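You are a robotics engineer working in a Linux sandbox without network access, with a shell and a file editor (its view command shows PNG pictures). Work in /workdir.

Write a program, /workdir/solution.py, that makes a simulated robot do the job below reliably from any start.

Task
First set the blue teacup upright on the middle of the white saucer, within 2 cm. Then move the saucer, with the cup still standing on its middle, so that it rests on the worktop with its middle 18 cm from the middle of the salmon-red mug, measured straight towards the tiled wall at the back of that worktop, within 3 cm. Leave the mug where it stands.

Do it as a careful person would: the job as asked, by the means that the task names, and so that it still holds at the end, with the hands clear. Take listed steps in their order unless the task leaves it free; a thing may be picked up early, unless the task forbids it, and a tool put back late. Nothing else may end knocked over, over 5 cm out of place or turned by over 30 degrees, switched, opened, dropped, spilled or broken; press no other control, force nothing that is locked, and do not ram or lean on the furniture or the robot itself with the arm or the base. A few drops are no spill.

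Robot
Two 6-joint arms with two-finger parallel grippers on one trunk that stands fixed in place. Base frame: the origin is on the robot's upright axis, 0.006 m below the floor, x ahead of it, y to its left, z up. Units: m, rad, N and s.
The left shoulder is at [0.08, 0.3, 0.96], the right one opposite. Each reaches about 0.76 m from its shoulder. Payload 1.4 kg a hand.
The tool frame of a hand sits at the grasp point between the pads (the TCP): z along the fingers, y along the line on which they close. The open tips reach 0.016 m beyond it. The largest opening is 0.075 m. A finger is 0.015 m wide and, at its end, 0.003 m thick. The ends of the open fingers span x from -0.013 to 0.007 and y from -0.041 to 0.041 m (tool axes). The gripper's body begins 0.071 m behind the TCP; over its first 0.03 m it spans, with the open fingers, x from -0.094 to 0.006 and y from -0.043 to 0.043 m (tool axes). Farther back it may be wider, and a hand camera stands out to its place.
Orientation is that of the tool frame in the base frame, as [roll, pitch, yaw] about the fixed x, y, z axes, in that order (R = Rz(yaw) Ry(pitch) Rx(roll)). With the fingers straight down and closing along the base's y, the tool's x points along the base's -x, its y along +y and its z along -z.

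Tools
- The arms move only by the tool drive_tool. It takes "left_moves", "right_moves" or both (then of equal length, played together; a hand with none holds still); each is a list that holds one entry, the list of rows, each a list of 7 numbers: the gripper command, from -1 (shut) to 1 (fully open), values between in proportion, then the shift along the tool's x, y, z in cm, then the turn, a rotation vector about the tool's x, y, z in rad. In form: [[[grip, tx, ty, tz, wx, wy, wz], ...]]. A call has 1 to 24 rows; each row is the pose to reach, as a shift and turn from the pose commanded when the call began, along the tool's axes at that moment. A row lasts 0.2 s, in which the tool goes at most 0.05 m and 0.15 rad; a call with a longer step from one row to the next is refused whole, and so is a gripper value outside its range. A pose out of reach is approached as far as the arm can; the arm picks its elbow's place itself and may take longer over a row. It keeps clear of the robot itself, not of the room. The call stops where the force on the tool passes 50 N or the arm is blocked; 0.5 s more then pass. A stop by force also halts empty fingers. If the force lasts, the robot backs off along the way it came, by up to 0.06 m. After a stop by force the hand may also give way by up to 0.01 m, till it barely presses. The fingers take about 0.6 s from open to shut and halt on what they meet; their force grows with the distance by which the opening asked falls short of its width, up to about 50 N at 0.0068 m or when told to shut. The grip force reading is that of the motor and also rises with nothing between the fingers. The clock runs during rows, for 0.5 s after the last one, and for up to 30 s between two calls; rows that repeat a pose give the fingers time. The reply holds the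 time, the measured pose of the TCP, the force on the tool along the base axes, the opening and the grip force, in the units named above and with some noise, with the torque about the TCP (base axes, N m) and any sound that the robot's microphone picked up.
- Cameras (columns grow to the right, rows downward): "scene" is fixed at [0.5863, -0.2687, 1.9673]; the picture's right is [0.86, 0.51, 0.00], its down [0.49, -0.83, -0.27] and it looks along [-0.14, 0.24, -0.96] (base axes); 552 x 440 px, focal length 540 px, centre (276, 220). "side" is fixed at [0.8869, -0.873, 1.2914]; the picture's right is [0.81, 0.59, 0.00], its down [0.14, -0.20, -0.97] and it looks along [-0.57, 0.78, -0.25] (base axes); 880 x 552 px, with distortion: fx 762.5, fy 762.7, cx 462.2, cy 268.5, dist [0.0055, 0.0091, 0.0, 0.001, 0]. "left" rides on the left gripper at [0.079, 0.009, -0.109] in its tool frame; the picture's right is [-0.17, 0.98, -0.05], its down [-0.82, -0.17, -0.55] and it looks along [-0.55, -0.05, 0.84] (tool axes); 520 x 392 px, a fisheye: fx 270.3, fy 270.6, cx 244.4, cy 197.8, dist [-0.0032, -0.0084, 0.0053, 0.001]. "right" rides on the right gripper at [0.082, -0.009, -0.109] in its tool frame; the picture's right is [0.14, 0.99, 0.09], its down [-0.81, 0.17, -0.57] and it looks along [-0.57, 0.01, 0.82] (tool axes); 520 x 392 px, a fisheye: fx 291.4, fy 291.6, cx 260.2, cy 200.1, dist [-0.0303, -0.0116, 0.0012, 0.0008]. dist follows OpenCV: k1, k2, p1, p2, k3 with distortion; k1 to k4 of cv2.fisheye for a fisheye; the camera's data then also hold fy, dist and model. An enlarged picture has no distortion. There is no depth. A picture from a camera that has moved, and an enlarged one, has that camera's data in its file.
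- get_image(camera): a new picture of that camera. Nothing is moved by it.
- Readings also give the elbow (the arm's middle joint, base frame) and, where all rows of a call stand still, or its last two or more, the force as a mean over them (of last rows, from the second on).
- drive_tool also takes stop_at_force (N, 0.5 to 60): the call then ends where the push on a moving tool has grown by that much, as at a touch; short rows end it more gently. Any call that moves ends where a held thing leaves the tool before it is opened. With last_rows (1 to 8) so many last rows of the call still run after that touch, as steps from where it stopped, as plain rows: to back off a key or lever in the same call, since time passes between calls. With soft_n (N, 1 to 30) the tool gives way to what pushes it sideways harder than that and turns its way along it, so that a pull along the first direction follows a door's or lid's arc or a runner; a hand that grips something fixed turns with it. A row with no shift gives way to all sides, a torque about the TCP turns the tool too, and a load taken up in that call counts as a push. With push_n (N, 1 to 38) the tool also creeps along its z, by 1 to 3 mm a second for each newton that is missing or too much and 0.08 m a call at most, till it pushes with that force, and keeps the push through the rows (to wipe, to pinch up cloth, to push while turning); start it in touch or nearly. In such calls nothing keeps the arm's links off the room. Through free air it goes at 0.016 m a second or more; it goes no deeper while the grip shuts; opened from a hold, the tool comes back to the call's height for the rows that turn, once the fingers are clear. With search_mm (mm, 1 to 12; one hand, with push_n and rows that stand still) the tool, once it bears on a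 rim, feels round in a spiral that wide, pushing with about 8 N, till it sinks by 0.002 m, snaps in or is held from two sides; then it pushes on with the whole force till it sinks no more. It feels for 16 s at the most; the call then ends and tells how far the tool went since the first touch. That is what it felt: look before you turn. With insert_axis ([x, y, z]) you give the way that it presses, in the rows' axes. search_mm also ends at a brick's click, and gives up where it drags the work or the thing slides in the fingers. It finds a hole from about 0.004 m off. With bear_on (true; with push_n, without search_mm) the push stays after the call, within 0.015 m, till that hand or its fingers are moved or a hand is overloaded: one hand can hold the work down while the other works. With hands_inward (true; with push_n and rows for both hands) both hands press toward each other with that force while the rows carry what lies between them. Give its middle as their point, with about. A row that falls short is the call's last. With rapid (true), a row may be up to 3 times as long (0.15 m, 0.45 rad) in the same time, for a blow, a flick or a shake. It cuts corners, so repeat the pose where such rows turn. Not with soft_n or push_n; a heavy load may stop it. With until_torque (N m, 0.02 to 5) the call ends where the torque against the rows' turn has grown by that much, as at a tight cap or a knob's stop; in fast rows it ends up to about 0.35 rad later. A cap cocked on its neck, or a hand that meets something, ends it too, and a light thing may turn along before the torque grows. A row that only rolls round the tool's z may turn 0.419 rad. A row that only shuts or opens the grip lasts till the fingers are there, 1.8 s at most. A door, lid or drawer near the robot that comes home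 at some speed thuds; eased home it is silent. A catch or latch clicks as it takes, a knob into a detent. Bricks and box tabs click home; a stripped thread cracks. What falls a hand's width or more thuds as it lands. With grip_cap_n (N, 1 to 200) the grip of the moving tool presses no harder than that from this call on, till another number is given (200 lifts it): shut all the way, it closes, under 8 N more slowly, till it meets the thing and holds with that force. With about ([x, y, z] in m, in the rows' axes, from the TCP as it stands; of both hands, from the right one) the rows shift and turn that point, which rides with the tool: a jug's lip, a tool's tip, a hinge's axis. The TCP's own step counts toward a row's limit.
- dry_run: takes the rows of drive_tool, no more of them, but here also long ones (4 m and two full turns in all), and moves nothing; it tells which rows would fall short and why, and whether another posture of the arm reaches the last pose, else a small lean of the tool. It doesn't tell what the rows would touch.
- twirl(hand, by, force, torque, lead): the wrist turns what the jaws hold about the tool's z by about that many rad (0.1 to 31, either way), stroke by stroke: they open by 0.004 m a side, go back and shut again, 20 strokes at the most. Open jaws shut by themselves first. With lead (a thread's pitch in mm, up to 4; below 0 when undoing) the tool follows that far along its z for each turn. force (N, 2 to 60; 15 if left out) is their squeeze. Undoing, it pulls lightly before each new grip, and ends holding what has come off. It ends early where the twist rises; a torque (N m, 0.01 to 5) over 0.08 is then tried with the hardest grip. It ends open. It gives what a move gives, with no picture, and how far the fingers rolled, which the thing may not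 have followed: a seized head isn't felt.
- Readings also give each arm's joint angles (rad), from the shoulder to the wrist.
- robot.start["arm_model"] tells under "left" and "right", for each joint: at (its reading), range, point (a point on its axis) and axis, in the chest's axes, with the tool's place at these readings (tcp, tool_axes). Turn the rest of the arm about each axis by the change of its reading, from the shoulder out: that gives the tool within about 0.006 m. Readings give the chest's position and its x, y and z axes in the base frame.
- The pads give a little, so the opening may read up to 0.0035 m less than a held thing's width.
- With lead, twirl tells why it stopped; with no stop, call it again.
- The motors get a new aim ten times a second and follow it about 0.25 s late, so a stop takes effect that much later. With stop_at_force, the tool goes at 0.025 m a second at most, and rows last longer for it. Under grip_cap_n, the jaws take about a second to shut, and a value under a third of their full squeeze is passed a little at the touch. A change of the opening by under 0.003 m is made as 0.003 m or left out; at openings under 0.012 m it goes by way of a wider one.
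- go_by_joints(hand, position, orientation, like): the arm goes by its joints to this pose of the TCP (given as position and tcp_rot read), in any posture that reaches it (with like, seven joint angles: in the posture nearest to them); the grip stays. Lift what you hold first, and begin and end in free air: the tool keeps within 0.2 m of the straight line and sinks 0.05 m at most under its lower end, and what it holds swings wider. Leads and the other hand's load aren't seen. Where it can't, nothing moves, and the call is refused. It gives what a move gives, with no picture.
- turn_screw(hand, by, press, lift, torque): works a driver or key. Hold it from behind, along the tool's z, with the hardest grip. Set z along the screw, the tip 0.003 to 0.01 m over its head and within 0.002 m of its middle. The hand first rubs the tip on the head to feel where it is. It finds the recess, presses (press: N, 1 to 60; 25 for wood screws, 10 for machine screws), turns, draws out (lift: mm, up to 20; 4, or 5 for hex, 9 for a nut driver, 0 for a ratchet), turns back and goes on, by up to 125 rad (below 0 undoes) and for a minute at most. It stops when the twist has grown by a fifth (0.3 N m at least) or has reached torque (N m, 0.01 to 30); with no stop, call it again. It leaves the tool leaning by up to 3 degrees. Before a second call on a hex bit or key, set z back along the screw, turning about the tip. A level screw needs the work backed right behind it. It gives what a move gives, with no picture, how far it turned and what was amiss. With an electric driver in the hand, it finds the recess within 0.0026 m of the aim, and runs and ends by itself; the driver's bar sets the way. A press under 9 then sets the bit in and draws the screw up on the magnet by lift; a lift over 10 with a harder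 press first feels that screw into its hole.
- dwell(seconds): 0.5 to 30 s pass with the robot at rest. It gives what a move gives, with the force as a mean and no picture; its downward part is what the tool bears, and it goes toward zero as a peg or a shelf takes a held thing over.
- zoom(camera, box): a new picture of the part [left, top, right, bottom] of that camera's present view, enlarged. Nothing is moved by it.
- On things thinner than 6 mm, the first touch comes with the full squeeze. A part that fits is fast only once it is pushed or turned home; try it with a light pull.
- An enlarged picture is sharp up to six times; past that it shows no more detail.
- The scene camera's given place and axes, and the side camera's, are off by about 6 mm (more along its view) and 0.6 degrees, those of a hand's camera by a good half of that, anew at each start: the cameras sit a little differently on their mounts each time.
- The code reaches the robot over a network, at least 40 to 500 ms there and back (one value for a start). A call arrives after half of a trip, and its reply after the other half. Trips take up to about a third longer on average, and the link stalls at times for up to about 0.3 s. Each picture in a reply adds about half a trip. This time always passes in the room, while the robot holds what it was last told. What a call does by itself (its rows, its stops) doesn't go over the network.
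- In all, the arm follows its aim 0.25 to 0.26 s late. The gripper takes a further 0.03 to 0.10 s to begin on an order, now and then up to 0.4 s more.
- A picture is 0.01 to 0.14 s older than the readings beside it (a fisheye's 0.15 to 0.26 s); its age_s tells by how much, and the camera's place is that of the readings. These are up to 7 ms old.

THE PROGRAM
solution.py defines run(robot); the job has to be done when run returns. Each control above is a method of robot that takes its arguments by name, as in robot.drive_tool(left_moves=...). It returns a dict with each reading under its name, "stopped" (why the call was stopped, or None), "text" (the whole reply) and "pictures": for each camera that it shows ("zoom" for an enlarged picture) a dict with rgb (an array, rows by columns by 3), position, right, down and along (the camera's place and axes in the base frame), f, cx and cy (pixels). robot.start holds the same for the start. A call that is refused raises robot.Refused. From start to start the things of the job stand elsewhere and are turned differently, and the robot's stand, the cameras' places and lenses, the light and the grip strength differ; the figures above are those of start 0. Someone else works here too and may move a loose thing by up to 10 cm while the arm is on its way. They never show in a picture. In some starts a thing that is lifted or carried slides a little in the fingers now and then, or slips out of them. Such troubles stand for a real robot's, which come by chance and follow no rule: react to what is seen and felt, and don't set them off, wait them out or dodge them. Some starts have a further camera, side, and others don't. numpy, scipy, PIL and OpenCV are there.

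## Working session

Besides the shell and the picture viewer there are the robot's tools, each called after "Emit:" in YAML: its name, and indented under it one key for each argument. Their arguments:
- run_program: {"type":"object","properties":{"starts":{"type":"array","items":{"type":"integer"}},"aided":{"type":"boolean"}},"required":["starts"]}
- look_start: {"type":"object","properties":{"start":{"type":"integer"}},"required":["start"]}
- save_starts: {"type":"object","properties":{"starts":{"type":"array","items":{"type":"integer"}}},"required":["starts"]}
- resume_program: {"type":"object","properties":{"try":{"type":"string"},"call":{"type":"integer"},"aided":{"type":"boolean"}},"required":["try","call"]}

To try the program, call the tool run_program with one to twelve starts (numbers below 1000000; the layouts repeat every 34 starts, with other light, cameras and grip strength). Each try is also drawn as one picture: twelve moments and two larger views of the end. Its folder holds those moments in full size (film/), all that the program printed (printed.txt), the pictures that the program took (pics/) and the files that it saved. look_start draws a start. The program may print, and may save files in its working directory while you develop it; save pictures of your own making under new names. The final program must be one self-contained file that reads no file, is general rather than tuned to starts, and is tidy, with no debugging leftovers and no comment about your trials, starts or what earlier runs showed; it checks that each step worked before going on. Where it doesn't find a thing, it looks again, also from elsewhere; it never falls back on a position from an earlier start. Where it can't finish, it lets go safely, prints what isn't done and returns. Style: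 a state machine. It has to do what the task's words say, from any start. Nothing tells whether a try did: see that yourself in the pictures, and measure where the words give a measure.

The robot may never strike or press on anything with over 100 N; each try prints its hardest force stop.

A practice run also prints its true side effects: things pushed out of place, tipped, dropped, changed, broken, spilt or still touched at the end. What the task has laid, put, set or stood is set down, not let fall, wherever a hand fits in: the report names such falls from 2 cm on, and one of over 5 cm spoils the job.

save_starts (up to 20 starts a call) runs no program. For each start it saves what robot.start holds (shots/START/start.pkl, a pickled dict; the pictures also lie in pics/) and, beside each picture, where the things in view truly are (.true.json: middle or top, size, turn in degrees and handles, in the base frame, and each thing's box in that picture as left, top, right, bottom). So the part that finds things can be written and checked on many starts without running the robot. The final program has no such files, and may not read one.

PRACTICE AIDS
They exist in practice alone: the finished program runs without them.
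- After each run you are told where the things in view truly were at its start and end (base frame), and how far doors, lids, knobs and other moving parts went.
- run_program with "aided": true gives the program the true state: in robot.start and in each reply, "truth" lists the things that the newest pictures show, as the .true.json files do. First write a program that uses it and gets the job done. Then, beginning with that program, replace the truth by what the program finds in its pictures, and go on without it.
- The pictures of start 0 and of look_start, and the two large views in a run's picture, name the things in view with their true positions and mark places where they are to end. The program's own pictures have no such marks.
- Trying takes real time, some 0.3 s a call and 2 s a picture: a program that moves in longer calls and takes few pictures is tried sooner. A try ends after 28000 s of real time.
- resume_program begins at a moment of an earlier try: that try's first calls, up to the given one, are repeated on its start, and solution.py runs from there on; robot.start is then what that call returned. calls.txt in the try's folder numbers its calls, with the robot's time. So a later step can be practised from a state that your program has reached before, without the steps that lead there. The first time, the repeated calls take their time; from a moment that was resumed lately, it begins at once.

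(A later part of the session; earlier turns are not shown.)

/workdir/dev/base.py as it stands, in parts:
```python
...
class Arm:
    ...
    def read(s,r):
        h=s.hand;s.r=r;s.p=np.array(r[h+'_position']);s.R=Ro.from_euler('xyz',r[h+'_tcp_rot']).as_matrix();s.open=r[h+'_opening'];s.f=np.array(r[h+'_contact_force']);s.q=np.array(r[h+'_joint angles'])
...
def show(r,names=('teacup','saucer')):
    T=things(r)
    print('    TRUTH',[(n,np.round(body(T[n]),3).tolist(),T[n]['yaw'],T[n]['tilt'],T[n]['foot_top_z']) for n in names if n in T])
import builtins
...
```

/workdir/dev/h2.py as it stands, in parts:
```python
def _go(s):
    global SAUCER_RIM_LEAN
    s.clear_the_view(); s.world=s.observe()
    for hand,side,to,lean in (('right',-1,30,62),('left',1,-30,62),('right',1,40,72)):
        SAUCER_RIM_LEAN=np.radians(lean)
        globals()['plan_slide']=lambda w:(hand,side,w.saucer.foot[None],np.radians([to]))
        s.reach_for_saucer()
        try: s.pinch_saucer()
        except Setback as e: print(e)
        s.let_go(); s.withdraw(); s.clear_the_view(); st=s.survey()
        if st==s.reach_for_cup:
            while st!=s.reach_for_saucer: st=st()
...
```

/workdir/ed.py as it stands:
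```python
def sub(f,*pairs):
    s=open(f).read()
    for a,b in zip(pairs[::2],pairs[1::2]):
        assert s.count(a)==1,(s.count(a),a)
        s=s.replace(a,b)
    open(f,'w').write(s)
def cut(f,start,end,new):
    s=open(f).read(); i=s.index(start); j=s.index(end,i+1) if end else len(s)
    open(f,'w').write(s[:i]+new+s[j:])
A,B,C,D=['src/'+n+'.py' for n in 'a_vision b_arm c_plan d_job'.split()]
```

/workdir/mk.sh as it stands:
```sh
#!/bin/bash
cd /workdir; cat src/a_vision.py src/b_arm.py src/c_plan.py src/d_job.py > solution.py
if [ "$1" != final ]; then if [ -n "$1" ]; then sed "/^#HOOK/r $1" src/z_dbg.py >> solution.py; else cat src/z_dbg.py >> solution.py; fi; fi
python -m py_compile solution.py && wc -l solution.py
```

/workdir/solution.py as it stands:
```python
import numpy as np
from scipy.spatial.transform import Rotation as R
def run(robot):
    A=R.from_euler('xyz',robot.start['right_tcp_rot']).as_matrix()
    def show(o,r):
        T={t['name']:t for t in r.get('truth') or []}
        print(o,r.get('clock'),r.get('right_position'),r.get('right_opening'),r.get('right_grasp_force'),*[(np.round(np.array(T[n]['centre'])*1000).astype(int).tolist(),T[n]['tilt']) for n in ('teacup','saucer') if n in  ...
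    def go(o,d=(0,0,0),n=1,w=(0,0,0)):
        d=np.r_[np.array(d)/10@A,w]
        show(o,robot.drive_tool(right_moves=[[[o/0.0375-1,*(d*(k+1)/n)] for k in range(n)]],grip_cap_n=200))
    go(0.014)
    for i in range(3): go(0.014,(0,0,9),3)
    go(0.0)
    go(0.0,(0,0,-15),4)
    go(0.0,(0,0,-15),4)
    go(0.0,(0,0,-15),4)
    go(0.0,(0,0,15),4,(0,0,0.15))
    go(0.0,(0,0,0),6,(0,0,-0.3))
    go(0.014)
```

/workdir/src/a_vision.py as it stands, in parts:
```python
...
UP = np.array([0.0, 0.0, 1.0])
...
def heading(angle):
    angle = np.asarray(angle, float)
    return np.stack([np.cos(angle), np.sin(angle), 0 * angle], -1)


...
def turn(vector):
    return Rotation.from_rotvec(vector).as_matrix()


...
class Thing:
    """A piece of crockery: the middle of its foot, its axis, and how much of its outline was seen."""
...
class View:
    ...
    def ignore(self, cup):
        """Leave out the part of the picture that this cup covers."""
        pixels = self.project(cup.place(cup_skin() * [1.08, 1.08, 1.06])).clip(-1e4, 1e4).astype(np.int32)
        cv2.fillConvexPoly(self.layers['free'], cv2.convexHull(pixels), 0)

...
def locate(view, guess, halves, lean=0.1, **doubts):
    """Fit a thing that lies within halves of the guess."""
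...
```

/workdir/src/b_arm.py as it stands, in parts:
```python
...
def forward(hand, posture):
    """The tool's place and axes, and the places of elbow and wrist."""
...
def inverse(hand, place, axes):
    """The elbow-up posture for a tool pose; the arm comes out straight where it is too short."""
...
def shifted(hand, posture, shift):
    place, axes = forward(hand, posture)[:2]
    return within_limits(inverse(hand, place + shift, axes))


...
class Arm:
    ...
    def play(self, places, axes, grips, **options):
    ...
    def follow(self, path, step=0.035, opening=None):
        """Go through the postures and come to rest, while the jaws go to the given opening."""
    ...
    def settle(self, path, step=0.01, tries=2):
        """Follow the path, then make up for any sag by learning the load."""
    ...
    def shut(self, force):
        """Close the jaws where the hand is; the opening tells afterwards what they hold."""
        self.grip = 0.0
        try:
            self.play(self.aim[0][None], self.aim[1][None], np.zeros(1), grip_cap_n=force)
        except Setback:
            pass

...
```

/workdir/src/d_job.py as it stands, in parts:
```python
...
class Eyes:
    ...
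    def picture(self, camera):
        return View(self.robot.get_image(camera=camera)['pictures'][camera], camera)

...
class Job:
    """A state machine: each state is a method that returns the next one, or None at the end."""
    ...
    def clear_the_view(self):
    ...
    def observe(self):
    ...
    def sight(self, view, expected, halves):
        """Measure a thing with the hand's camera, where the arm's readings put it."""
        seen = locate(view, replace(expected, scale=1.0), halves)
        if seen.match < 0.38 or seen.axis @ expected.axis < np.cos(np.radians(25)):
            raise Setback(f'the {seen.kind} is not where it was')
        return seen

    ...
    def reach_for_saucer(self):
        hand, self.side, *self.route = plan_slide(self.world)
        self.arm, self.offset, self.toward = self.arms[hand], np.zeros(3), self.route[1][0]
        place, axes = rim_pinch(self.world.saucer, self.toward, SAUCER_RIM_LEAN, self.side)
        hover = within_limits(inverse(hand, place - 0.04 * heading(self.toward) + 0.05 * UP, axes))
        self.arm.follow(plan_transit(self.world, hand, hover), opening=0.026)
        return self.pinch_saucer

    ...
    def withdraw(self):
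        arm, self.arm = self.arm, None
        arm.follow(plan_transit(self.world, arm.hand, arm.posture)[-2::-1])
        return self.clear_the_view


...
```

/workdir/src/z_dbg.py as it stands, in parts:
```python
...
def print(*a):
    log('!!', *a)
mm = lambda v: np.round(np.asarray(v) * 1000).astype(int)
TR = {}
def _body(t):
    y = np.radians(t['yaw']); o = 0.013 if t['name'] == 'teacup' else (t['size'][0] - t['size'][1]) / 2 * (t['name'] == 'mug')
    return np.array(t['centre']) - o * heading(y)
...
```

Emit:
resume_program:
  try: "014_start23"
  call: 47
  aided: true

```text
start 23: the program ran to its end; ended at 98 s after 11 calls; force stops 0; side effects: the hand isn't clear of saucer; picture: runs/017_start23/film.png
truly, at the start (base frame, m): teacup middle [0.728, -0.051, 0.94], turned -82.0 degrees; saucer middle [0.56, 0.049, 0.919], turned 169.0 degrees; deep worktop top [0.865, 0.041, 0.91], turned -83.0 degrees; top drawer unit drawer middle [0.589, -0.326, 0.778], slid to 0.0 (shut 0.0, open 0.475); mug middle [0.446, 0.243, 0.958], turned 97.0 degrees; trivet middle [0.659, -0.268, 0.918], turned -74.0 degrees; second drawer unit drawer middle [0.589, -0.326, 0.635], slid to 0.0 (shut 0.0, open 0.475)
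truly, at the end (base frame, m): teacup middle [0.587, 0.04, 0.947], turned -78.0 degrees; saucer middle [0.565, 0.055, 0.919], turned 170.0 degrees; deep worktop top [0.865, 0.041, 0.91], turned -83.0 degrees; mug middle [0.446, 0.243, 0.958], turned 97.0 degrees; trivet middle [0.659, -0.268, 0.918], turned -74.0 degrees; potato masher middle [0.789, 0.14, 1.026], turned 38.0 degrees; top drawer unit drawer middle [0.589, -0.326, 0.778], slid to 0.0 (shut 0.0, open 0.475); lemon juicer middle [0.904, 0.042, 0.946], turned -51.0 degrees; lemon middle [0.887, -0.122, 0.954], turned -71.0 degrees; tumbler middle [0.795, 0.328, 0.955], turned -54.0 degrees; second drawer unit drawer middle [0.589, -0.326, 0.635], slid to 0.0 (shut 0.0, open 0.475); wooden board middle [0.9, -0.237, 0.918], turned -101.0 degrees
truly, parts that move: top drawer unit drawer slides from 0 (shut) to 475 (open) mm: 0 at the start, 0 to 0 on the way, 0 at the end; second drawer unit drawer slides from 0 (shut) to 475 (open) mm: 0 at the start, 0 to 0 on the way, 0 at the end
0.014 83.4 [0.5155, -0.0101, 0.925] 0.0141 0.0 ([557, 39, 947], 0) ([560, 49, 919], 0)
0.014 84.8 [0.5159, -0.0103, 0.9247] 0.0141 0.2 ([557, 39, 947], 0) ([560, 49, 919], 0)
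0.014 86.2 [0.5162, -0.0099, 0.9305] 0.0141 0.2 ([557, 39, 947], 0) ([560, 49, 919], 0)
0.014 87.6 [0.5141, -0.0111, 0.9329] 0.0141 0.1 ([556, 38, 947], 0) ([559, 48, 919], 0)
0.0 88.6 [0.5159, -0.0099, 0.9387] 0.0015 53.2 ([585, 45, 948], 7) ([563, 49, 923], 7)
0.0 90.2 [0.5158, -0.0095, 0.9364] 0.0015 52.2 ([586, 45, 948], 6) ([564, 49, 923], 6)
0.0 91.7 [0.5198, -0.0068, 0.932] 0.0015 53.2 ([589, 47, 947], 4) ([568, 53, 922], 4)
0.0 93.3 [0.5234, -0.0048, 0.9279] 0.0015 53.5 ([592, 49, 947], 3) ([572, 55, 921], 3)
0.0 94.9 [0.5219, -0.0052, 0.9319] 0.0015 53.0 ([596, 31, 947], 10) ([573, 52, 925], 10)
0.0 96.9 [0.5198, -0.0064, 0.9313] 0.0015 52.6 ([588, 41, 949], 3) ([566, 55, 921], 3)
0.014 97.9 [0.5198, -0.0058, 0.9303] 0.0136 0.0 ([587, 40, 947], 0) ([565, 55, 919], 0)
```

```bash
cd /workdir && python - <<'EOF'
s=open('solution.py').read()
s=s[:s.index("    go(0.014)\n")]+'''    go(0.02)
    go(0.02,(5,4,30),6)
    for i in range(6): go(0.02,(2,2,10),3)
'''
open('solution.py','w').write(s)
EOF
```

```text
(no output)
```

Emit:
resume_program:
  try: "014_start23"
  call: 47
  aided: true

```text
start 23: the program ran to its end; ended at 94 s after 8 calls; force stops 0; side effects: saucer is still touched; picture: runs/018_start23/film.png
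truly, at the start (base frame, m): teacup middle [0.728, -0.051, 0.94], turned -82.0 degrees; saucer middle [0.56, 0.049, 0.919], turned 169.0 degrees; deep worktop top [0.865, 0.041, 0.91], turned -83.0 degrees; top drawer unit drawer middle [0.589, -0.326, 0.778], slid to 0.0 (shut 0.0, open 0.475); mug middle [0.446, 0.243, 0.958], turned 97.0 degrees; trivet middle [0.659, -0.268, 0.918], turned -74.0 degrees; second drawer unit drawer middle [0.589, -0.326, 0.635], slid to 0.0 (shut 0.0, open 0.475)
truly, at the end (base frame, m): teacup middle [0.587, 0.063, 0.951], turned -86.0 degrees; saucer middle [0.566, 0.053, 0.932], turned 167.0 degrees; deep worktop top [0.865, 0.041, 0.91], turned -83.0 degrees; mug middle [0.446, 0.243, 0.958], turned 97.0 degrees; potato masher middle [0.789, 0.14, 1.026], turned 38.0 degrees; trivet middle [0.659, -0.268, 0.918], turned -74.0 degrees; lemon juicer middle [0.904, 0.042, 0.946], turned -51.0 degrees; lemon middle [0.887, -0.122, 0.954], turned -71.0 degrees; top drawer unit drawer middle [0.589, -0.326, 0.778], slid to 0.0 (shut 0.0, open 0.475); tumbler middle [0.795, 0.328, 0.955], turned -54.0 degrees; wooden board middle [0.9, -0.237, 0.918], turned -101.0 degrees; lemon half middle [0.864, -0.291, 0.942], turned -101.0 degrees
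truly, parts that move: top drawer unit drawer slides from 0 (shut) to 475 (open) mm: 0 at the start, 0 to 0 on the way, 0 at the end; second drawer unit drawer slides from 0 (shut) to 475 (open) mm: 0 at the start, 0 to 0 on the way, 0 at the end
0.02 83.4 [0.5155, -0.0101, 0.925] 0.02 0.0 ([557, 39, 947], 0) ([560, 49, 919], 0)
0.02 85.3 [0.5171, -0.0078, 0.9344] 0.02 0.5 ([556, 38, 947], 0) ([559, 48, 919], 0)
0.02 86.7 [0.517, -0.0076, 0.9345] 0.02 0.8 ([556, 38, 947], 0) ([558, 48, 920], 0)
0.02 88.1 [0.5191, -0.006, 0.9417] 0.0202 0.2 ([559, 41, 949], 4) ([560, 49, 922], 4)
0.02 89.4 [0.5232, -0.0033, 0.953] 0.02 0.5 ([580, 58, 949], 10) ([563, 51, 925], 10)
0.02 90.8 [0.5262, -0.0008, 0.9641] 0.02 0.8 ([584, 60, 951], 18) ([565, 52, 929], 18)
0.02 92.2 [0.5281, 0.0012, 0.9751] 0.0202 0.2 ([587, 63, 951], 25) ([566, 53, 932], 25)
0.02 93.7 [0.5276, 0.0006, 0.9777] 0.0202 0.9 ([587, 63, 951], 25) ([566, 53, 932], 25)
```

```bash
cd /workdir && grep -n "^==" runs/014_start14/log.txt | sed -n 8,10p; cat > dev/h3.py <<'EOF'
_rp=rim_pinch
P={}
def rim_pinch(thing,toward,lean,side):
    place,axes=_rp(thing,toward,lean,side)
    if thing.kind=='saucer':
        place=place-P['back']/1000*axes[...,2]+P['up']/1000*UP
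        axes=axes@turn([0,0,side*np.radians(P['roll'])])
    return place,axes
def _tilt():
    t=TR['saucer']; return t['tilt'], round(1000*(t['foot_top_z'][1]-t['foot_top_z'][0]-t['size'][2]))
def _go(s):
    global SAUCER_RIM_LEAN
    s.clear_the_view(); s.world=s.observe(); first=True
    for to,lean,roll,back,up in SETS:
        SAUCER_RIM_LEAN=np.radians(lean); P.update(roll=roll,back=back,up=up)
        if first:
            globals()['plan_slide']=lambda w:(HAND,SIDE,w.saucer.foot[None],np.radians([to]))
            s.reach_for_saucer(); cup,saucer=s.world.cup,s.world.saucer
        arm=s.arm; ahead=heading(np.radians(to))
        for above,halves in ((0.018,[0.04 if first else 0.025]*3),(0,[0.012]*3)):
            view=s.eyes.picture(HAND); c0=cup; cup=locate(view,replace(cup,scale=1.0),halves); view.ignore(cup)
            saucer=locate(view,Thing('saucer',saucer.foot+(cup.foot-c0.foot)*first,cup.axis),[0.015]*3)
            pinch=inverse(HAND,*rim_pinch(saucer,np.radians(to),SAUCER_RIM_LEAN,SIDE))
            arm.settle([shifted(HAND,pinch,above*UP-0.03*ahead)],tries=1)
        first=False
        arm.follow([pinch],0.008); a0,p0=arm.axes,arm.place; rel=lambda:mm(_body(TR['teacup'])-_body(TR['saucer']))[:2]; r0=rel()
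        v=s.eyes.picture(HAND); c1=locate(v,cup,[0.01]*3); v.ignore(c1); s1=locate(v,saucer,[0.006]*3)
        arm.shut(18)
        v=s.eyes.picture(HAND); c2=locate(v,cup,[0.03,0.03,0.01]); v.ignore(c2); s2=locate(v,saucer,[0.006]*3)
        F=np.array([ahead,SIDE*np.cross(ahead,UP)])
        print('SET',to,lean,roll,back,up,'tilt',_tilt(),'cupax',np.degrees(F@(c2.axis-c1.axis)).round(1),'sax',np.degrees(F@(s2.axis-s1.axis)).round(1),f'm{c1.match:.2f} {c2.match:.2f} {s1.match:.2f} {s2.match:.2f}','hand',np.degrees(F@(arm.axes@a0.T@UP)).round(1),mm(arm.place-p0)[2],'o',arm.opening,'shift',rel()-r0)
        here=arm.posture; arm.follow([here]*2,0.008,0.026); arm.follow([shifted(HAND,here,0.018*UP-0.035*ahead)],0.011)
Job.run=_go
EOF
cat > dev/h3a.py <<'EOF'
HAND,SIDE='right',1
SETS=[(30,62,0,0,0),(30,67,0,0,0),(30,72,0,0,0),(30,67,3,0,0),(30,67,0,7,0),(30,62,0,7,0),(30,67,0,0,-4),(38,67,0,0,0),(46,67,0,0,0),(22,67,0,0,0)]
EOF
cat dev/h3.py dev/h3a.py > dev/h.py; ./mk.sh dev/h.py
```

```text
61:== survey call 31 t=56.7 
69:== reach_for_saucer call 34 t=56.7 
71:== pinch_saucer call 36 t=66.1 ('right', 1, 30)
1121 solution.py
```

Emit:
resume_program:
  try: "014_start14"
  call: 31
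  aided: true

```text
start 14: the program ran to its end; ended at 230 s after 108 calls; force stops 1, the hardest at 50 N; side effects: none; picture: runs/019_start14/film.png
truly, at the start (base frame, m): teacup middle [0.741, -0.053, 0.948], turned -100.0 degrees; saucer middle [0.494, -0.103, 0.927], turned 53.0 degrees; deep worktop top [0.895, -0.044, 0.917], turned -85.0 degrees; top drawer unit drawer middle [0.604, -0.4, 0.786], slid to 0.0 (shut 0.0, open 0.475); mug middle [0.441, 0.18, 0.965], turned 95.0 degrees; trivet middle [0.69, -0.36, 0.926], turned -32.0 degrees; second drawer unit drawer middle [0.604, -0.4, 0.642], slid to 0.0 (shut 0.0, open 0.475)
truly, at the end (base frame, m): teacup middle [0.557, -0.06, 0.954], turned 178.0 degrees; saucer middle [0.578, -0.064, 0.927], turned 49.0 degrees; deep worktop top [0.895, -0.044, 0.917], turned -85.0 degrees; mug middle [0.441, 0.18, 0.965], turned 95.0 degrees; trivet middle [0.69, -0.36, 0.926], turned -32.0 degrees; top drawer unit drawer middle [0.604, -0.4, 0.786], slid to 0.0 (shut 0.0, open 0.475); second drawer unit drawer middle [0.604, -0.4, 0.642], slid to 0.0 (shut 0.0, open 0.475)
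truly, parts that move: top drawer unit drawer slides from 0 (shut) to 475 (open) mm: 0 at the start, 0 to 0 on the way, 0 at the end; second drawer unit drawer slides from 0 (shut) to 475 (open) mm: 0 at the start, 0 to 0 on the way, 0 at the end
```

```bash
cd /workdir && grep '!!' runs/019*/log.txt; tail -4 runs/019*/log.txt | cut -c1-150
```

```text
!! SET 30 62 0 0 0 tilt (3, 9) cupax [-3.8  3.6] sax [ 2.9 -0.7] m0.60 0.59 0.62 0.44 hand [-0.1  0. ] 0 o 0.0023 shift [0 1]
!! SET 30 67 0 0 0 tilt (0, 0) cupax [-0.7 -1.6] sax [ 0.  -0.2] m0.55 0.46 0.53 0.44 hand [0.9 0.3] -4 o 0.0026 shift [-1  0]
!! SET 30 72 0 0 0 tilt (2, 7) cupax [ 3.  -2.2] sax [-1.7 -0.1] m0.54 0.48 0.56 0.49 hand [1.1 0.4] -6 o 0.0026 shift [0 0]
!! SET 30 67 3 0 0 tilt (3, 10) cupax [-0.7  4.7] sax [0.2 2.4] m0.45 0.60 0.51 0.44 hand [0.6 0.3] -4 o 0.0026 shift [ 3 -2]
!! SET 30 67 0 7 0 tilt (0, 0) cupax [-0.4  0.1] sax [ 1.3 -0.8] m0.59 0.57 0.47 0.49 hand [ 0.4 -0. ] -1 o 0.002 shift [1 0]
!! SET 30 62 0 7 0 tilt (8, 23) cupax [-11.4  -0.4] sax [ 4.1 -6.5] m0.68 0.44 0.44 0.46 hand [-1.4  0.4] 2 o 0.0033 shift [ 5 18]
!! SET 30 67 0 0 -4 tilt (21, 74) cupax [ 1.  -6.4] sax [-3.1  4.1] m0.42 0.42 0.10 0.19 hand [-0.8  0.4] 0 o 0.0036 shift [-21  17]
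!! SET 38 67 0 0 0 tilt (7, 25) cupax [-1.5 -6.4] sax [-6.2 -0.9] m0.27 0.23 0.17 0.12 hand [0.6 2.7] -5 o 0.0013 shift [-33  -8]
!! SET 46 67 0 0 0 tilt (0, 0) cupax [-3.7  1.3] sax [-7.9  5. ] m0.35 0.29 0.21 0.14 hand [-0.2 -0.4] 1 o 0.0 shift [0 0]
!! CRASH
!! END cup [-8  4] t0 saucer [ -44 -241] t=230.1
    raise Setback(reply['stopped'] or 'a pose was out of reach')
<run_path>.Setback: stopped in row 7 (right hand): the force on the tool passed its limit at 50 N (the readings are from after the stop); the commande

!! END cup [-8  4] t0 saucer [ -44 -241] t=230.1
```

```bash
cd /workdir && python - <<'EOF'
from ed import *
cut('dev/h3.py',"        for above,halves in","Job.run=_go",'''        place,axes=rim_pinch(saucer,np.radians(to),SAUCER_RIM_LEAN,SIDE)
        if not first: arm.follow([inverse(HAND,place-0.04*ahead+0.06*UP,axes)],0.015)
        view=s.eyes.picture(HAND); c0=cup; cup=s.sight(view,cup,[0.04]*3); view.ignore(cup)
        saucer=s.sight(view,Thing('saucer',saucer.foot+(cup.foot-c0.foot)*first,cup.axis),[0.015]*3)
        pinch=inverse(HAND,*rim_pinch(saucer,np.radians(to),SAUCER_RIM_LEAN,SIDE))
        arm.settle([shifted(HAND,pinch,0.018*UP-0.03*ahead),shifted(HAND,pinch,-0.03*ahead)],tries=1)
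        first=False
        arm.follow([pinch],0.008); a0,p0=arm.axes,arm.place; rel=lambda:mm(_body(TR['teacup'])-_body(TR['saucer']))[:2]; r0=rel()
        v=s.eyes.picture(HAND); v.ignore(cup); s1=locate(v,saucer,[0.006]*3)
        arm.shut(18)
        v=s.eyes.picture(HAND); c2=locate(v,cup,[0.03,0.03,0],lean=0.02,rise=0.002); v.ignore(c2); s2=locate(v,saucer,[0.006]*3)
        F=np.array([ahead,SIDE*np.cross(ahead,UP)]); dg=lambda v:np.degrees(F@v).round(1)
        print('SET',to,lean,roll,back,up,'tilt',_tilt(),'s1',dg(s1.axis-saucer.axis),'s2',dg(s2.axis-saucer.axis),f'm{cup.match:.2f} {c2.match:.2f} {saucer.match:.2f} {s1.match:.2f} {s2.match:.2f}','err',dg(a0@forward(HAND,pinch)[1].T@UP),'hand',dg(arm.axes@a0.T@UP),mm(arm.place-p0)[2],'o',arm.opening,'shift',rel()-r0,mm(c2.foot-cup.foot),'yaw',TR['saucer']['yaw'])
        here=arm.posture; arm.follow([here]*2,0.008,0.026); arm.follow([shifted(HAND,here,0.012*UP-0.04*ahead)],0.011)
''')
EOF
cat > dev/h3a.py <<'EOF'
HAND,SIDE='right',1
SETS=[(30,67,0,0,0),(30,67,-3,0,0),(35,67,0,0,0),(40,67,0,0,0),(45,67,0,0,0),(50,67,0,0,0),(25,67,0,0,0),(20,67,0,0,0),(30,62,0,7,0),(30,67,3,7,0),(40,67,0,7,0),(20,67,0,7,0)]
EOF
cat dev/h3.py dev/h3a.py > dev/h.py; ./mk.sh dev/h.py
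```

```text
1122 solution.py
```

Emit:
resume_program:
  try: "014_start14"
  call: 31
  aided: true

```text
start 14: the program ran to its end; ended at 250 s after 114 calls; force stops 0; side effects: none; picture: runs/020_start14/film.png
truly, at the start (base frame, m): teacup middle [0.741, -0.053, 0.948], turned -100.0 degrees; saucer middle [0.494, -0.103, 0.927], turned 53.0 degrees; deep worktop top [0.895, -0.044, 0.917], turned -85.0 degrees; top drawer unit drawer middle [0.604, -0.4, 0.786], slid to 0.0 (shut 0.0, open 0.475); mug middle [0.441, 0.18, 0.965], turned 95.0 degrees; trivet middle [0.69, -0.36, 0.926], turned -32.0 degrees; second drawer unit drawer middle [0.604, -0.4, 0.642], slid to 0.0 (shut 0.0, open 0.475)
truly, at the end (base frame, m): teacup middle [0.521, -0.114, 0.954], turned -81.0 degrees; saucer middle [0.506, -0.097, 0.927], turned 49.0 degrees; deep worktop top [0.895, -0.044, 0.917], turned -85.0 degrees; mug middle [0.441, 0.18, 0.965], turned 95.0 degrees; trivet middle [0.69, -0.36, 0.926], turned -32.0 degrees; top drawer unit drawer middle [0.604, -0.4, 0.786], slid to 0.0 (shut 0.0, open 0.475)
truly, parts that move: top drawer unit drawer slides from 0 (shut) to 475 (open) mm: 0 at the start, 0 to 0 on the way, 0 at the end; second drawer unit drawer slides from 0 (shut) to 475 (open) mm: 0 at the start, 0 to 0 on the way, 0 at the end
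```

```bash
cd /workdir && grep '!!' runs/020*/log.txt
```

```text
!! SET 30 67 0 0 0 tilt (1, 3) s1 [-0.2  0.6] s2 [0.7 0.2] m0.83 0.42 0.65 0.54 0.42 err [-0.6 -0.2] hand [0.7 0.2] -4 o 0.003 shift [0 1] [-12 -33  -2] yaw 53.0
!! SET 30 67 -3 0 0 tilt (1, 5) s1 [-0.7  0.5] s2 [-0.6 -1. ] m0.77 0.58 0.62 0.54 0.47 err [-0.  -0.1] hand [0.6 0.3] -3 o 0.0026 shift [2 1] [ 2  6 -4] yaw 54.0
!! SET 35 67 0 0 0 tilt (3, 9) s1 [-0.7  0.7] s2 [-1.5  3.1] m0.73 0.55 0.62 0.53 0.49 err [-0.4  0.1] hand [1.  0.2] -4 o 0.0026 shift [2 0] [-1  5 -3] yaw 53.0
!! SET 40 67 0 0 0 tilt (2, 4) s1 [-0.7  0.9] s2 [0.5 1.9] m0.80 0.45 0.64 0.56 0.43 err [-0.1  0.1] hand [0.4 0.1] -2 o 0.0023 shift [1 1] [ -5 -18  -4] yaw 52.0
!! SET 45 67 0 0 0 tilt (2, 6) s1 [-1.1  1.2] s2 [-0.   2.6] m0.81 0.56 0.65 0.58 0.47 err [-0.1  0.1] hand [ 0.4 -0.1] -2 o 0.0026 shift [2 0] [-1  8 -3] yaw 51.0
!! SET 50 67 0 0 0 tilt (3, 10) s1 [-1.1  0.9] s2 [-1.8  4. ] m0.85 0.62 0.67 0.56 0.50 err [-0.1 -0.2] hand [0.4 0.6] -3 o 0.0026 shift [ 6 -2] [ 1  4 -2] yaw 50.0
!! SET 25 67 0 0 0 tilt (2, 4) s1 [-0.3  0.4] s2 [ 1.6 -0.7] m0.82 0.46 0.62 0.53 0.49 err [-0.3 -0. ] hand [ 0.7 -0.1] -3 o 0.0026 shift [1 1] [ 3  1 -1] yaw 51.0
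!! SET 20 67 0 0 0 tilt (0, 0) s1 [-1.4  0.5] s2 [-0.9  0.1] m0.76 0.49 0.65 0.50 0.47 err [ 0. -0.] hand [ 0.7 -0.3] -3 o 0.0026 shift [1 1] [ 6  2 -3] yaw 51.0
!! SET 30 62 0 7 0 tilt (3, 11) s1 [-0.2  0.3] s2 [2.4 1.5] m0.77 0.55 0.56 0.62 0.49 err [ 0. -0.] hand [-0.6 -0.4] 2 o 0.0023 shift [ 0 -1] [ 3  4 -3] yaw 50.0
!! SET 30 67 3 7 0 tilt (4, 15) s1 [-1.   0.6] s2 [-0.1  4.4] m0.81 0.53 0.57 0.53 0.43 err [-0.  -0.2] hand [0.6 0.1] -2 o 0.002 shift [  2 -12] [ 2 -8 -4] yaw 49.0
!! SET 40 67 0 7 0 tilt (2, 6) s1 [-1.5  1.1] s2 [-0.9  1.7] m0.78 0.56 0.58 0.53 0.42 err [0.1 0.1] hand [0.3 0.3] 0 o 0.002 shift [1 0] [-1  8 -4] yaw 49.0
!! SET 20 67 0 7 0 tilt (1, 3) s1 [-0.5  0.4] s2 [-0.8 -0.4] m0.80 0.48 0.62 0.49 0.40 err [-0.2 -0.1] hand [ 0.7 -0.2] -4 o 0.0017 shift [2 1] [ 6  2 -2] yaw 49.0
!! END cup [13 -4] t0 saucer [-116 -274] t=250.2
```

```bash
cd /workdir && python - <<'EOF'
from ed import *
sub('dev/h3.py',"for to,lean,roll,back,up in SETS","for to,lean,roll,back,up,how in SETS","        arm.shut(18)\n","""        t0=_R.clock
        if how=='ramp':
            arm.follow([pinch],0.008,0.008); arm.play(np.tile(arm.aim[0],(24,1)),np.tile(arm.aim[1],(24,1,1)),np.linspace(0.008,0,24),grip_cap_n=200); arm.grip=0
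        else: arm.shut(how)
        t0=_R.clock-t0
""","'SET',to,lean,roll,back,up,","'SET',to,lean,roll,how,f'{t0:.1f}s',",
"""'err',dg(a0@forward(HAND,pinch)[1].T@UP),'hand',dg(arm.axes@a0.T@UP),""","",""",'yaw',TR['saucer']['yaw']""",",'at',rel()")
EOF
cat > dev/h3a.py <<'EOF'
HAND,SIDE='right',1
SETS=[(40,67,-2,0,0,18),(40,67,1,0,0,'ramp'),(40,67,-5,0,0,'ramp'),(40,67,1,0,0,2),(40,67,-5,0,0,2),(40,67,1,0,0,18),(40,67,-5,0,0,18),(40,62,-2,0,0,'ramp'),(40,62,-2,0,0,2)]
EOF
cat dev/h3.py dev/h3a.py > dev/h.py; ./mk.sh dev/h.py
```

```text
1126 solution.py
```

Emit:
resume_program:
  try: "014_start23"
  call: 37
  aided: true

```text
start 23: the program ran to its end; ended at 229 s after 90 calls; force stops 0; side effects: none; picture: runs/021_start23/film.png
truly, at the start (base frame, m): teacup middle [0.728, -0.051, 0.94], turned -82.0 degrees; saucer middle [0.56, 0.049, 0.919], turned 169.0 degrees; deep worktop top [0.865, 0.041, 0.91], turned -83.0 degrees; top drawer unit drawer middle [0.589, -0.326, 0.778], slid to 0.0 (shut 0.0, open 0.475); mug middle [0.446, 0.243, 0.958], turned 97.0 degrees; trivet middle [0.659, -0.268, 0.918], turned -74.0 degrees; second drawer unit drawer middle [0.589, -0.326, 0.635], slid to 0.0 (shut 0.0, open 0.475)
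truly, at the end (base frame, m): teacup middle [0.588, 0.028, 0.947], turned -103.0 degrees; saucer middle [0.573, 0.043, 0.919], turned 161.0 degrees; deep worktop top [0.865, 0.041, 0.91], turned -83.0 degrees; mug middle [0.446, 0.243, 0.958], turned 97.0 degrees; trivet middle [0.659, -0.268, 0.918], turned -74.0 degrees; potato masher middle [0.789, 0.14, 1.026], turned 38.0 degrees; top drawer unit drawer middle [0.589, -0.326, 0.778], slid to 0.0 (shut 0.0, open 0.475); lemon middle [0.887, -0.122, 0.954], turned -71.0 degrees; lemon juicer middle [0.904, 0.042, 0.946], turned -51.0 degrees; second drawer unit drawer middle [0.589, -0.326, 0.635], slid to 0.0 (shut 0.0, open 0.475)
truly, parts that move: top drawer unit drawer slides from 0 (shut) to 475 (open) mm: 0 at the start, 0 to 0 on the way, 0 at the end; second drawer unit drawer slides from 0 (shut) to 475 (open) mm: 0 at the start, 0 to 0 on the way, 0 at the end
```

```bash
cd /workdir && grep '!!\|TEXT' runs/021*/log.txt
```

```text
!! SET 40 67 -2 18 2.9s tilt (1, 4) s1 [-0.1  0.2] s2 [-0.2  1.4] m0.77 0.55 0.67 0.56 0.47 0 o 0.002 shift [1 0] [5 5 0] at [-2  3]
!! SET 40 67 1 ramp 8.8s tilt (3, 10) s1 [-0.3  0.2] s2 [-0.2  1.8] m0.82 0.62 0.67 0.56 0.47 -2 o 0.002 shift [ 13 -19] [ 18 -18  -1] at [ 11 -16]
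!! SET 40 67 -5 ramp 7.9s tilt (1, 2) s1 [-0.2 -0. ] s2 [-0.9 -0.1] m0.82 0.61 0.65 0.53 0.47 -2 o 0.0022 shift [0 0] [4 3 0] at [ 10 -12]
!! SET 40 67 1 2 3.0s tilt (3, 12) s1 [-0.2  0.1] s2 [-0.2  2.5] m0.82 0.63 0.65 0.54 0.47 -2 o 0.0022 shift [ 2 -3] [ 7  0 -1] at [ 12 -15]
!! SET 40 67 -5 2 3.3s tilt (0, 1) s1 [-0.2  0.1] s2 [ 0.  -0.6] m0.82 0.62 0.65 0.56 0.47 -3 o 0.0022 shift [0 0] [ 4  6 -1] at [ 12 -13]
!! SET 40 67 1 18 3.1s tilt (4, 16) s1 [-0.9  0.7] s2 [-0.7  3.9] m0.83 0.62 0.65 0.50 0.44 0 o 0.002 shift [ 2 -4] [ 6 -2 -1] at [ 14 -17]
!! SET 40 67 -5 18 2.9s tilt (0, 1) s1 [-0.2  0.2] s2 [-0.4 -0.2] m0.83 0.61 0.65 0.56 0.47 -2 o 0.0018 shift [0 1] [ 3  5 -2] at [  9 -11]
!! SET 40 62 -2 ramp 9.9s tilt (4, 13) s1 [-0.2 -0.1] s2 [3.1 1.6] m0.84 0.50 0.65 0.60 0.50 3 o 0.0018 shift [12  7] [18 11  0] at [21 -4]
!! SET 40 62 -2 2 2.8s tilt (3, 10) s1 [0.  0.1] s2 [2.5 1.2] m0.83 0.51 0.68 0.62 0.50 2 o 0.002 shift [4 0] [ 9  4 -1] at [21 -3]
!! END cup [18 -2] t0 saucer [ -54 -203] t=229.0
```

```bash
cd /workdir && cat > dev/h4.py <<'EOF'
def _go(s):
    global SAUCER_RIM_LEAN
    SAUCER_RIM_LEAN=np.radians(67)
    for HAND,SIDE,tos in (('right',1,range(0,61,5)),('right',-1,range(0,61,5))):
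      s.clear_the_view(); s.world=s.observe(); first=True; o=[]
      for to in tos:
        if first:
            globals()['plan_slide']=lambda w:(HAND,SIDE,w.saucer.foot[None],np.radians([to]))
            s.reach_for_saucer(); saucer=s.world.saucer
        arm=s.arm; ahead=heading(np.radians(to))
        place,axes=rim_pinch(saucer,np.radians(to),SAUCER_RIM_LEAN,SIDE)
        if not first: arm.follow([inverse(HAND,place-0.035*ahead+0.03*UP,axes)],0.015)
        saucer=s.sight(s.eyes.picture(HAND),saucer,[0.04 if first else 0.015]*3)
        pinch=inverse(HAND,*rim_pinch(saucer,np.radians(to),SAUCER_RIM_LEAN,SIDE))
        arm.follow([shifted(HAND,pinch,-0.03*ahead),pinch],0.01)
        first=False; y0=TR['saucer']['yaw']
        arm.shut(200)
        s2=locate(s.eyes.picture(HAND),saucer,[0.006]*3)
        F=np.array([ahead,SIDE*np.cross(ahead,UP)]); dg=lambda v:np.degrees(F@v).round(1)
        o.append(f"{to}/{to-y0:.0f}{TR['saucer']['yaw']-y0:+.0f}:t{TR['saucer']['tilt']}{dg(s2.axis-saucer.axis).tolist()}")
        here=arm.posture; arm.follow([here]*2,0.008,0.026); arm.follow([shifted(HAND,here,0.012*UP-0.04*ahead)],0.011)
      print(SIDE,*o); s.withdraw()
Job.run=_go
EOF
./mk.sh dev/h4.py
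```

```text
1109 solution.py
```

Emit:
resume_program:
  try: "014_start14"
  call: 3
  aided: true

```text
start 14: the program ran to its end; ended at 303 s after 196 calls; force stops 0; side effects: none; picture: runs/022_start14/film.png
truly, at the start (base frame, m): teacup middle [0.741, -0.053, 0.948], turned -100.0 degrees; saucer middle [0.494, -0.103, 0.927], turned 53.0 degrees; deep worktop top [0.895, -0.044, 0.917], turned -85.0 degrees; top drawer unit drawer middle [0.604, -0.4, 0.786], slid to 0.0 (shut 0.0, open 0.475); mug middle [0.441, 0.18, 0.965], turned 95.0 degrees; trivet middle [0.69, -0.36, 0.926], turned -32.0 degrees; second drawer unit drawer middle [0.604, -0.4, 0.642], slid to 0.0 (shut 0.0, open 0.475)
truly, at the end (base frame, m): teacup middle [0.741, -0.053, 0.948], turned -100.0 degrees; saucer middle [0.52, -0.097, 0.927], turned 45.0 degrees; deep worktop top [0.895, -0.044, 0.917], turned -85.0 degrees; mug middle [0.441, 0.18, 0.965], turned 95.0 degrees
truly, parts that move: top drawer unit drawer slides from 0 (shut) to 475 (open) mm: 0 at the start, 0 to 0 on the way, 0 at the end; second drawer unit drawer slides from 0 (shut) to 475 (open) mm: 0 at the start, 0 to 0 on the way, 0 at the end; right crockery cupboard door turns from 0 (shut) to 108 (open) degrees: 0 at the start, 0 to 0 on the way, 0 at the end
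```

```bash
cd /workdir && grep '!!\|TEXT' runs/022*/log.txt
```

```text
!! 1 0/-53+0:t0[-0.1, -0.4] 5/-48+1:t1[0.0, -1.0] 10/-44+0:t1[0.8, -1.1] 15/-39+0:t0[0.4, -0.4] 20/-34+0:t1[-0.5, 0.3] 25/-29+0:t1[0.6, -0.5] 30/-24-1:t1[0.8, 0.9] 35/-18-1:t2[-0.6, 2.2] 40/-12+0:t1[0.8, 1.2] 45/-8+0:t1[0.8, 1.1] 50/-3-1:t2[-0.6, 2.0] 55/3+0:t3[-1.7, 2.2] 60/8-1:t3[-1.5, 3.1]
!! -1 0/-51-1:t1[0.9, 0.4] 5/-45+1:t1[0.4, 0.6] 10/-41+0:t1[1.3, 0.6] 15/-36+0:t2[2.1, -0.6] 20/-31-1:t1[0.9, -0.9] 25/-25-1:t2[1.5, -2.0] 30/-20-1:t3[1.7, -2.2] 35/-14-1:t2[1.3, -1.8] 40/-8+0:t2[0.2, -1.3] 45/-3-1:t2[1.3, -2.5] 50/3-1:t3[1.9, -2.7] 55/9-1:t1[0.2, -1.3] 60/15+0:t1[0.8, -1.6]
!! END cup [223  57] t0 saucer [-102 -274] t=302.7
```

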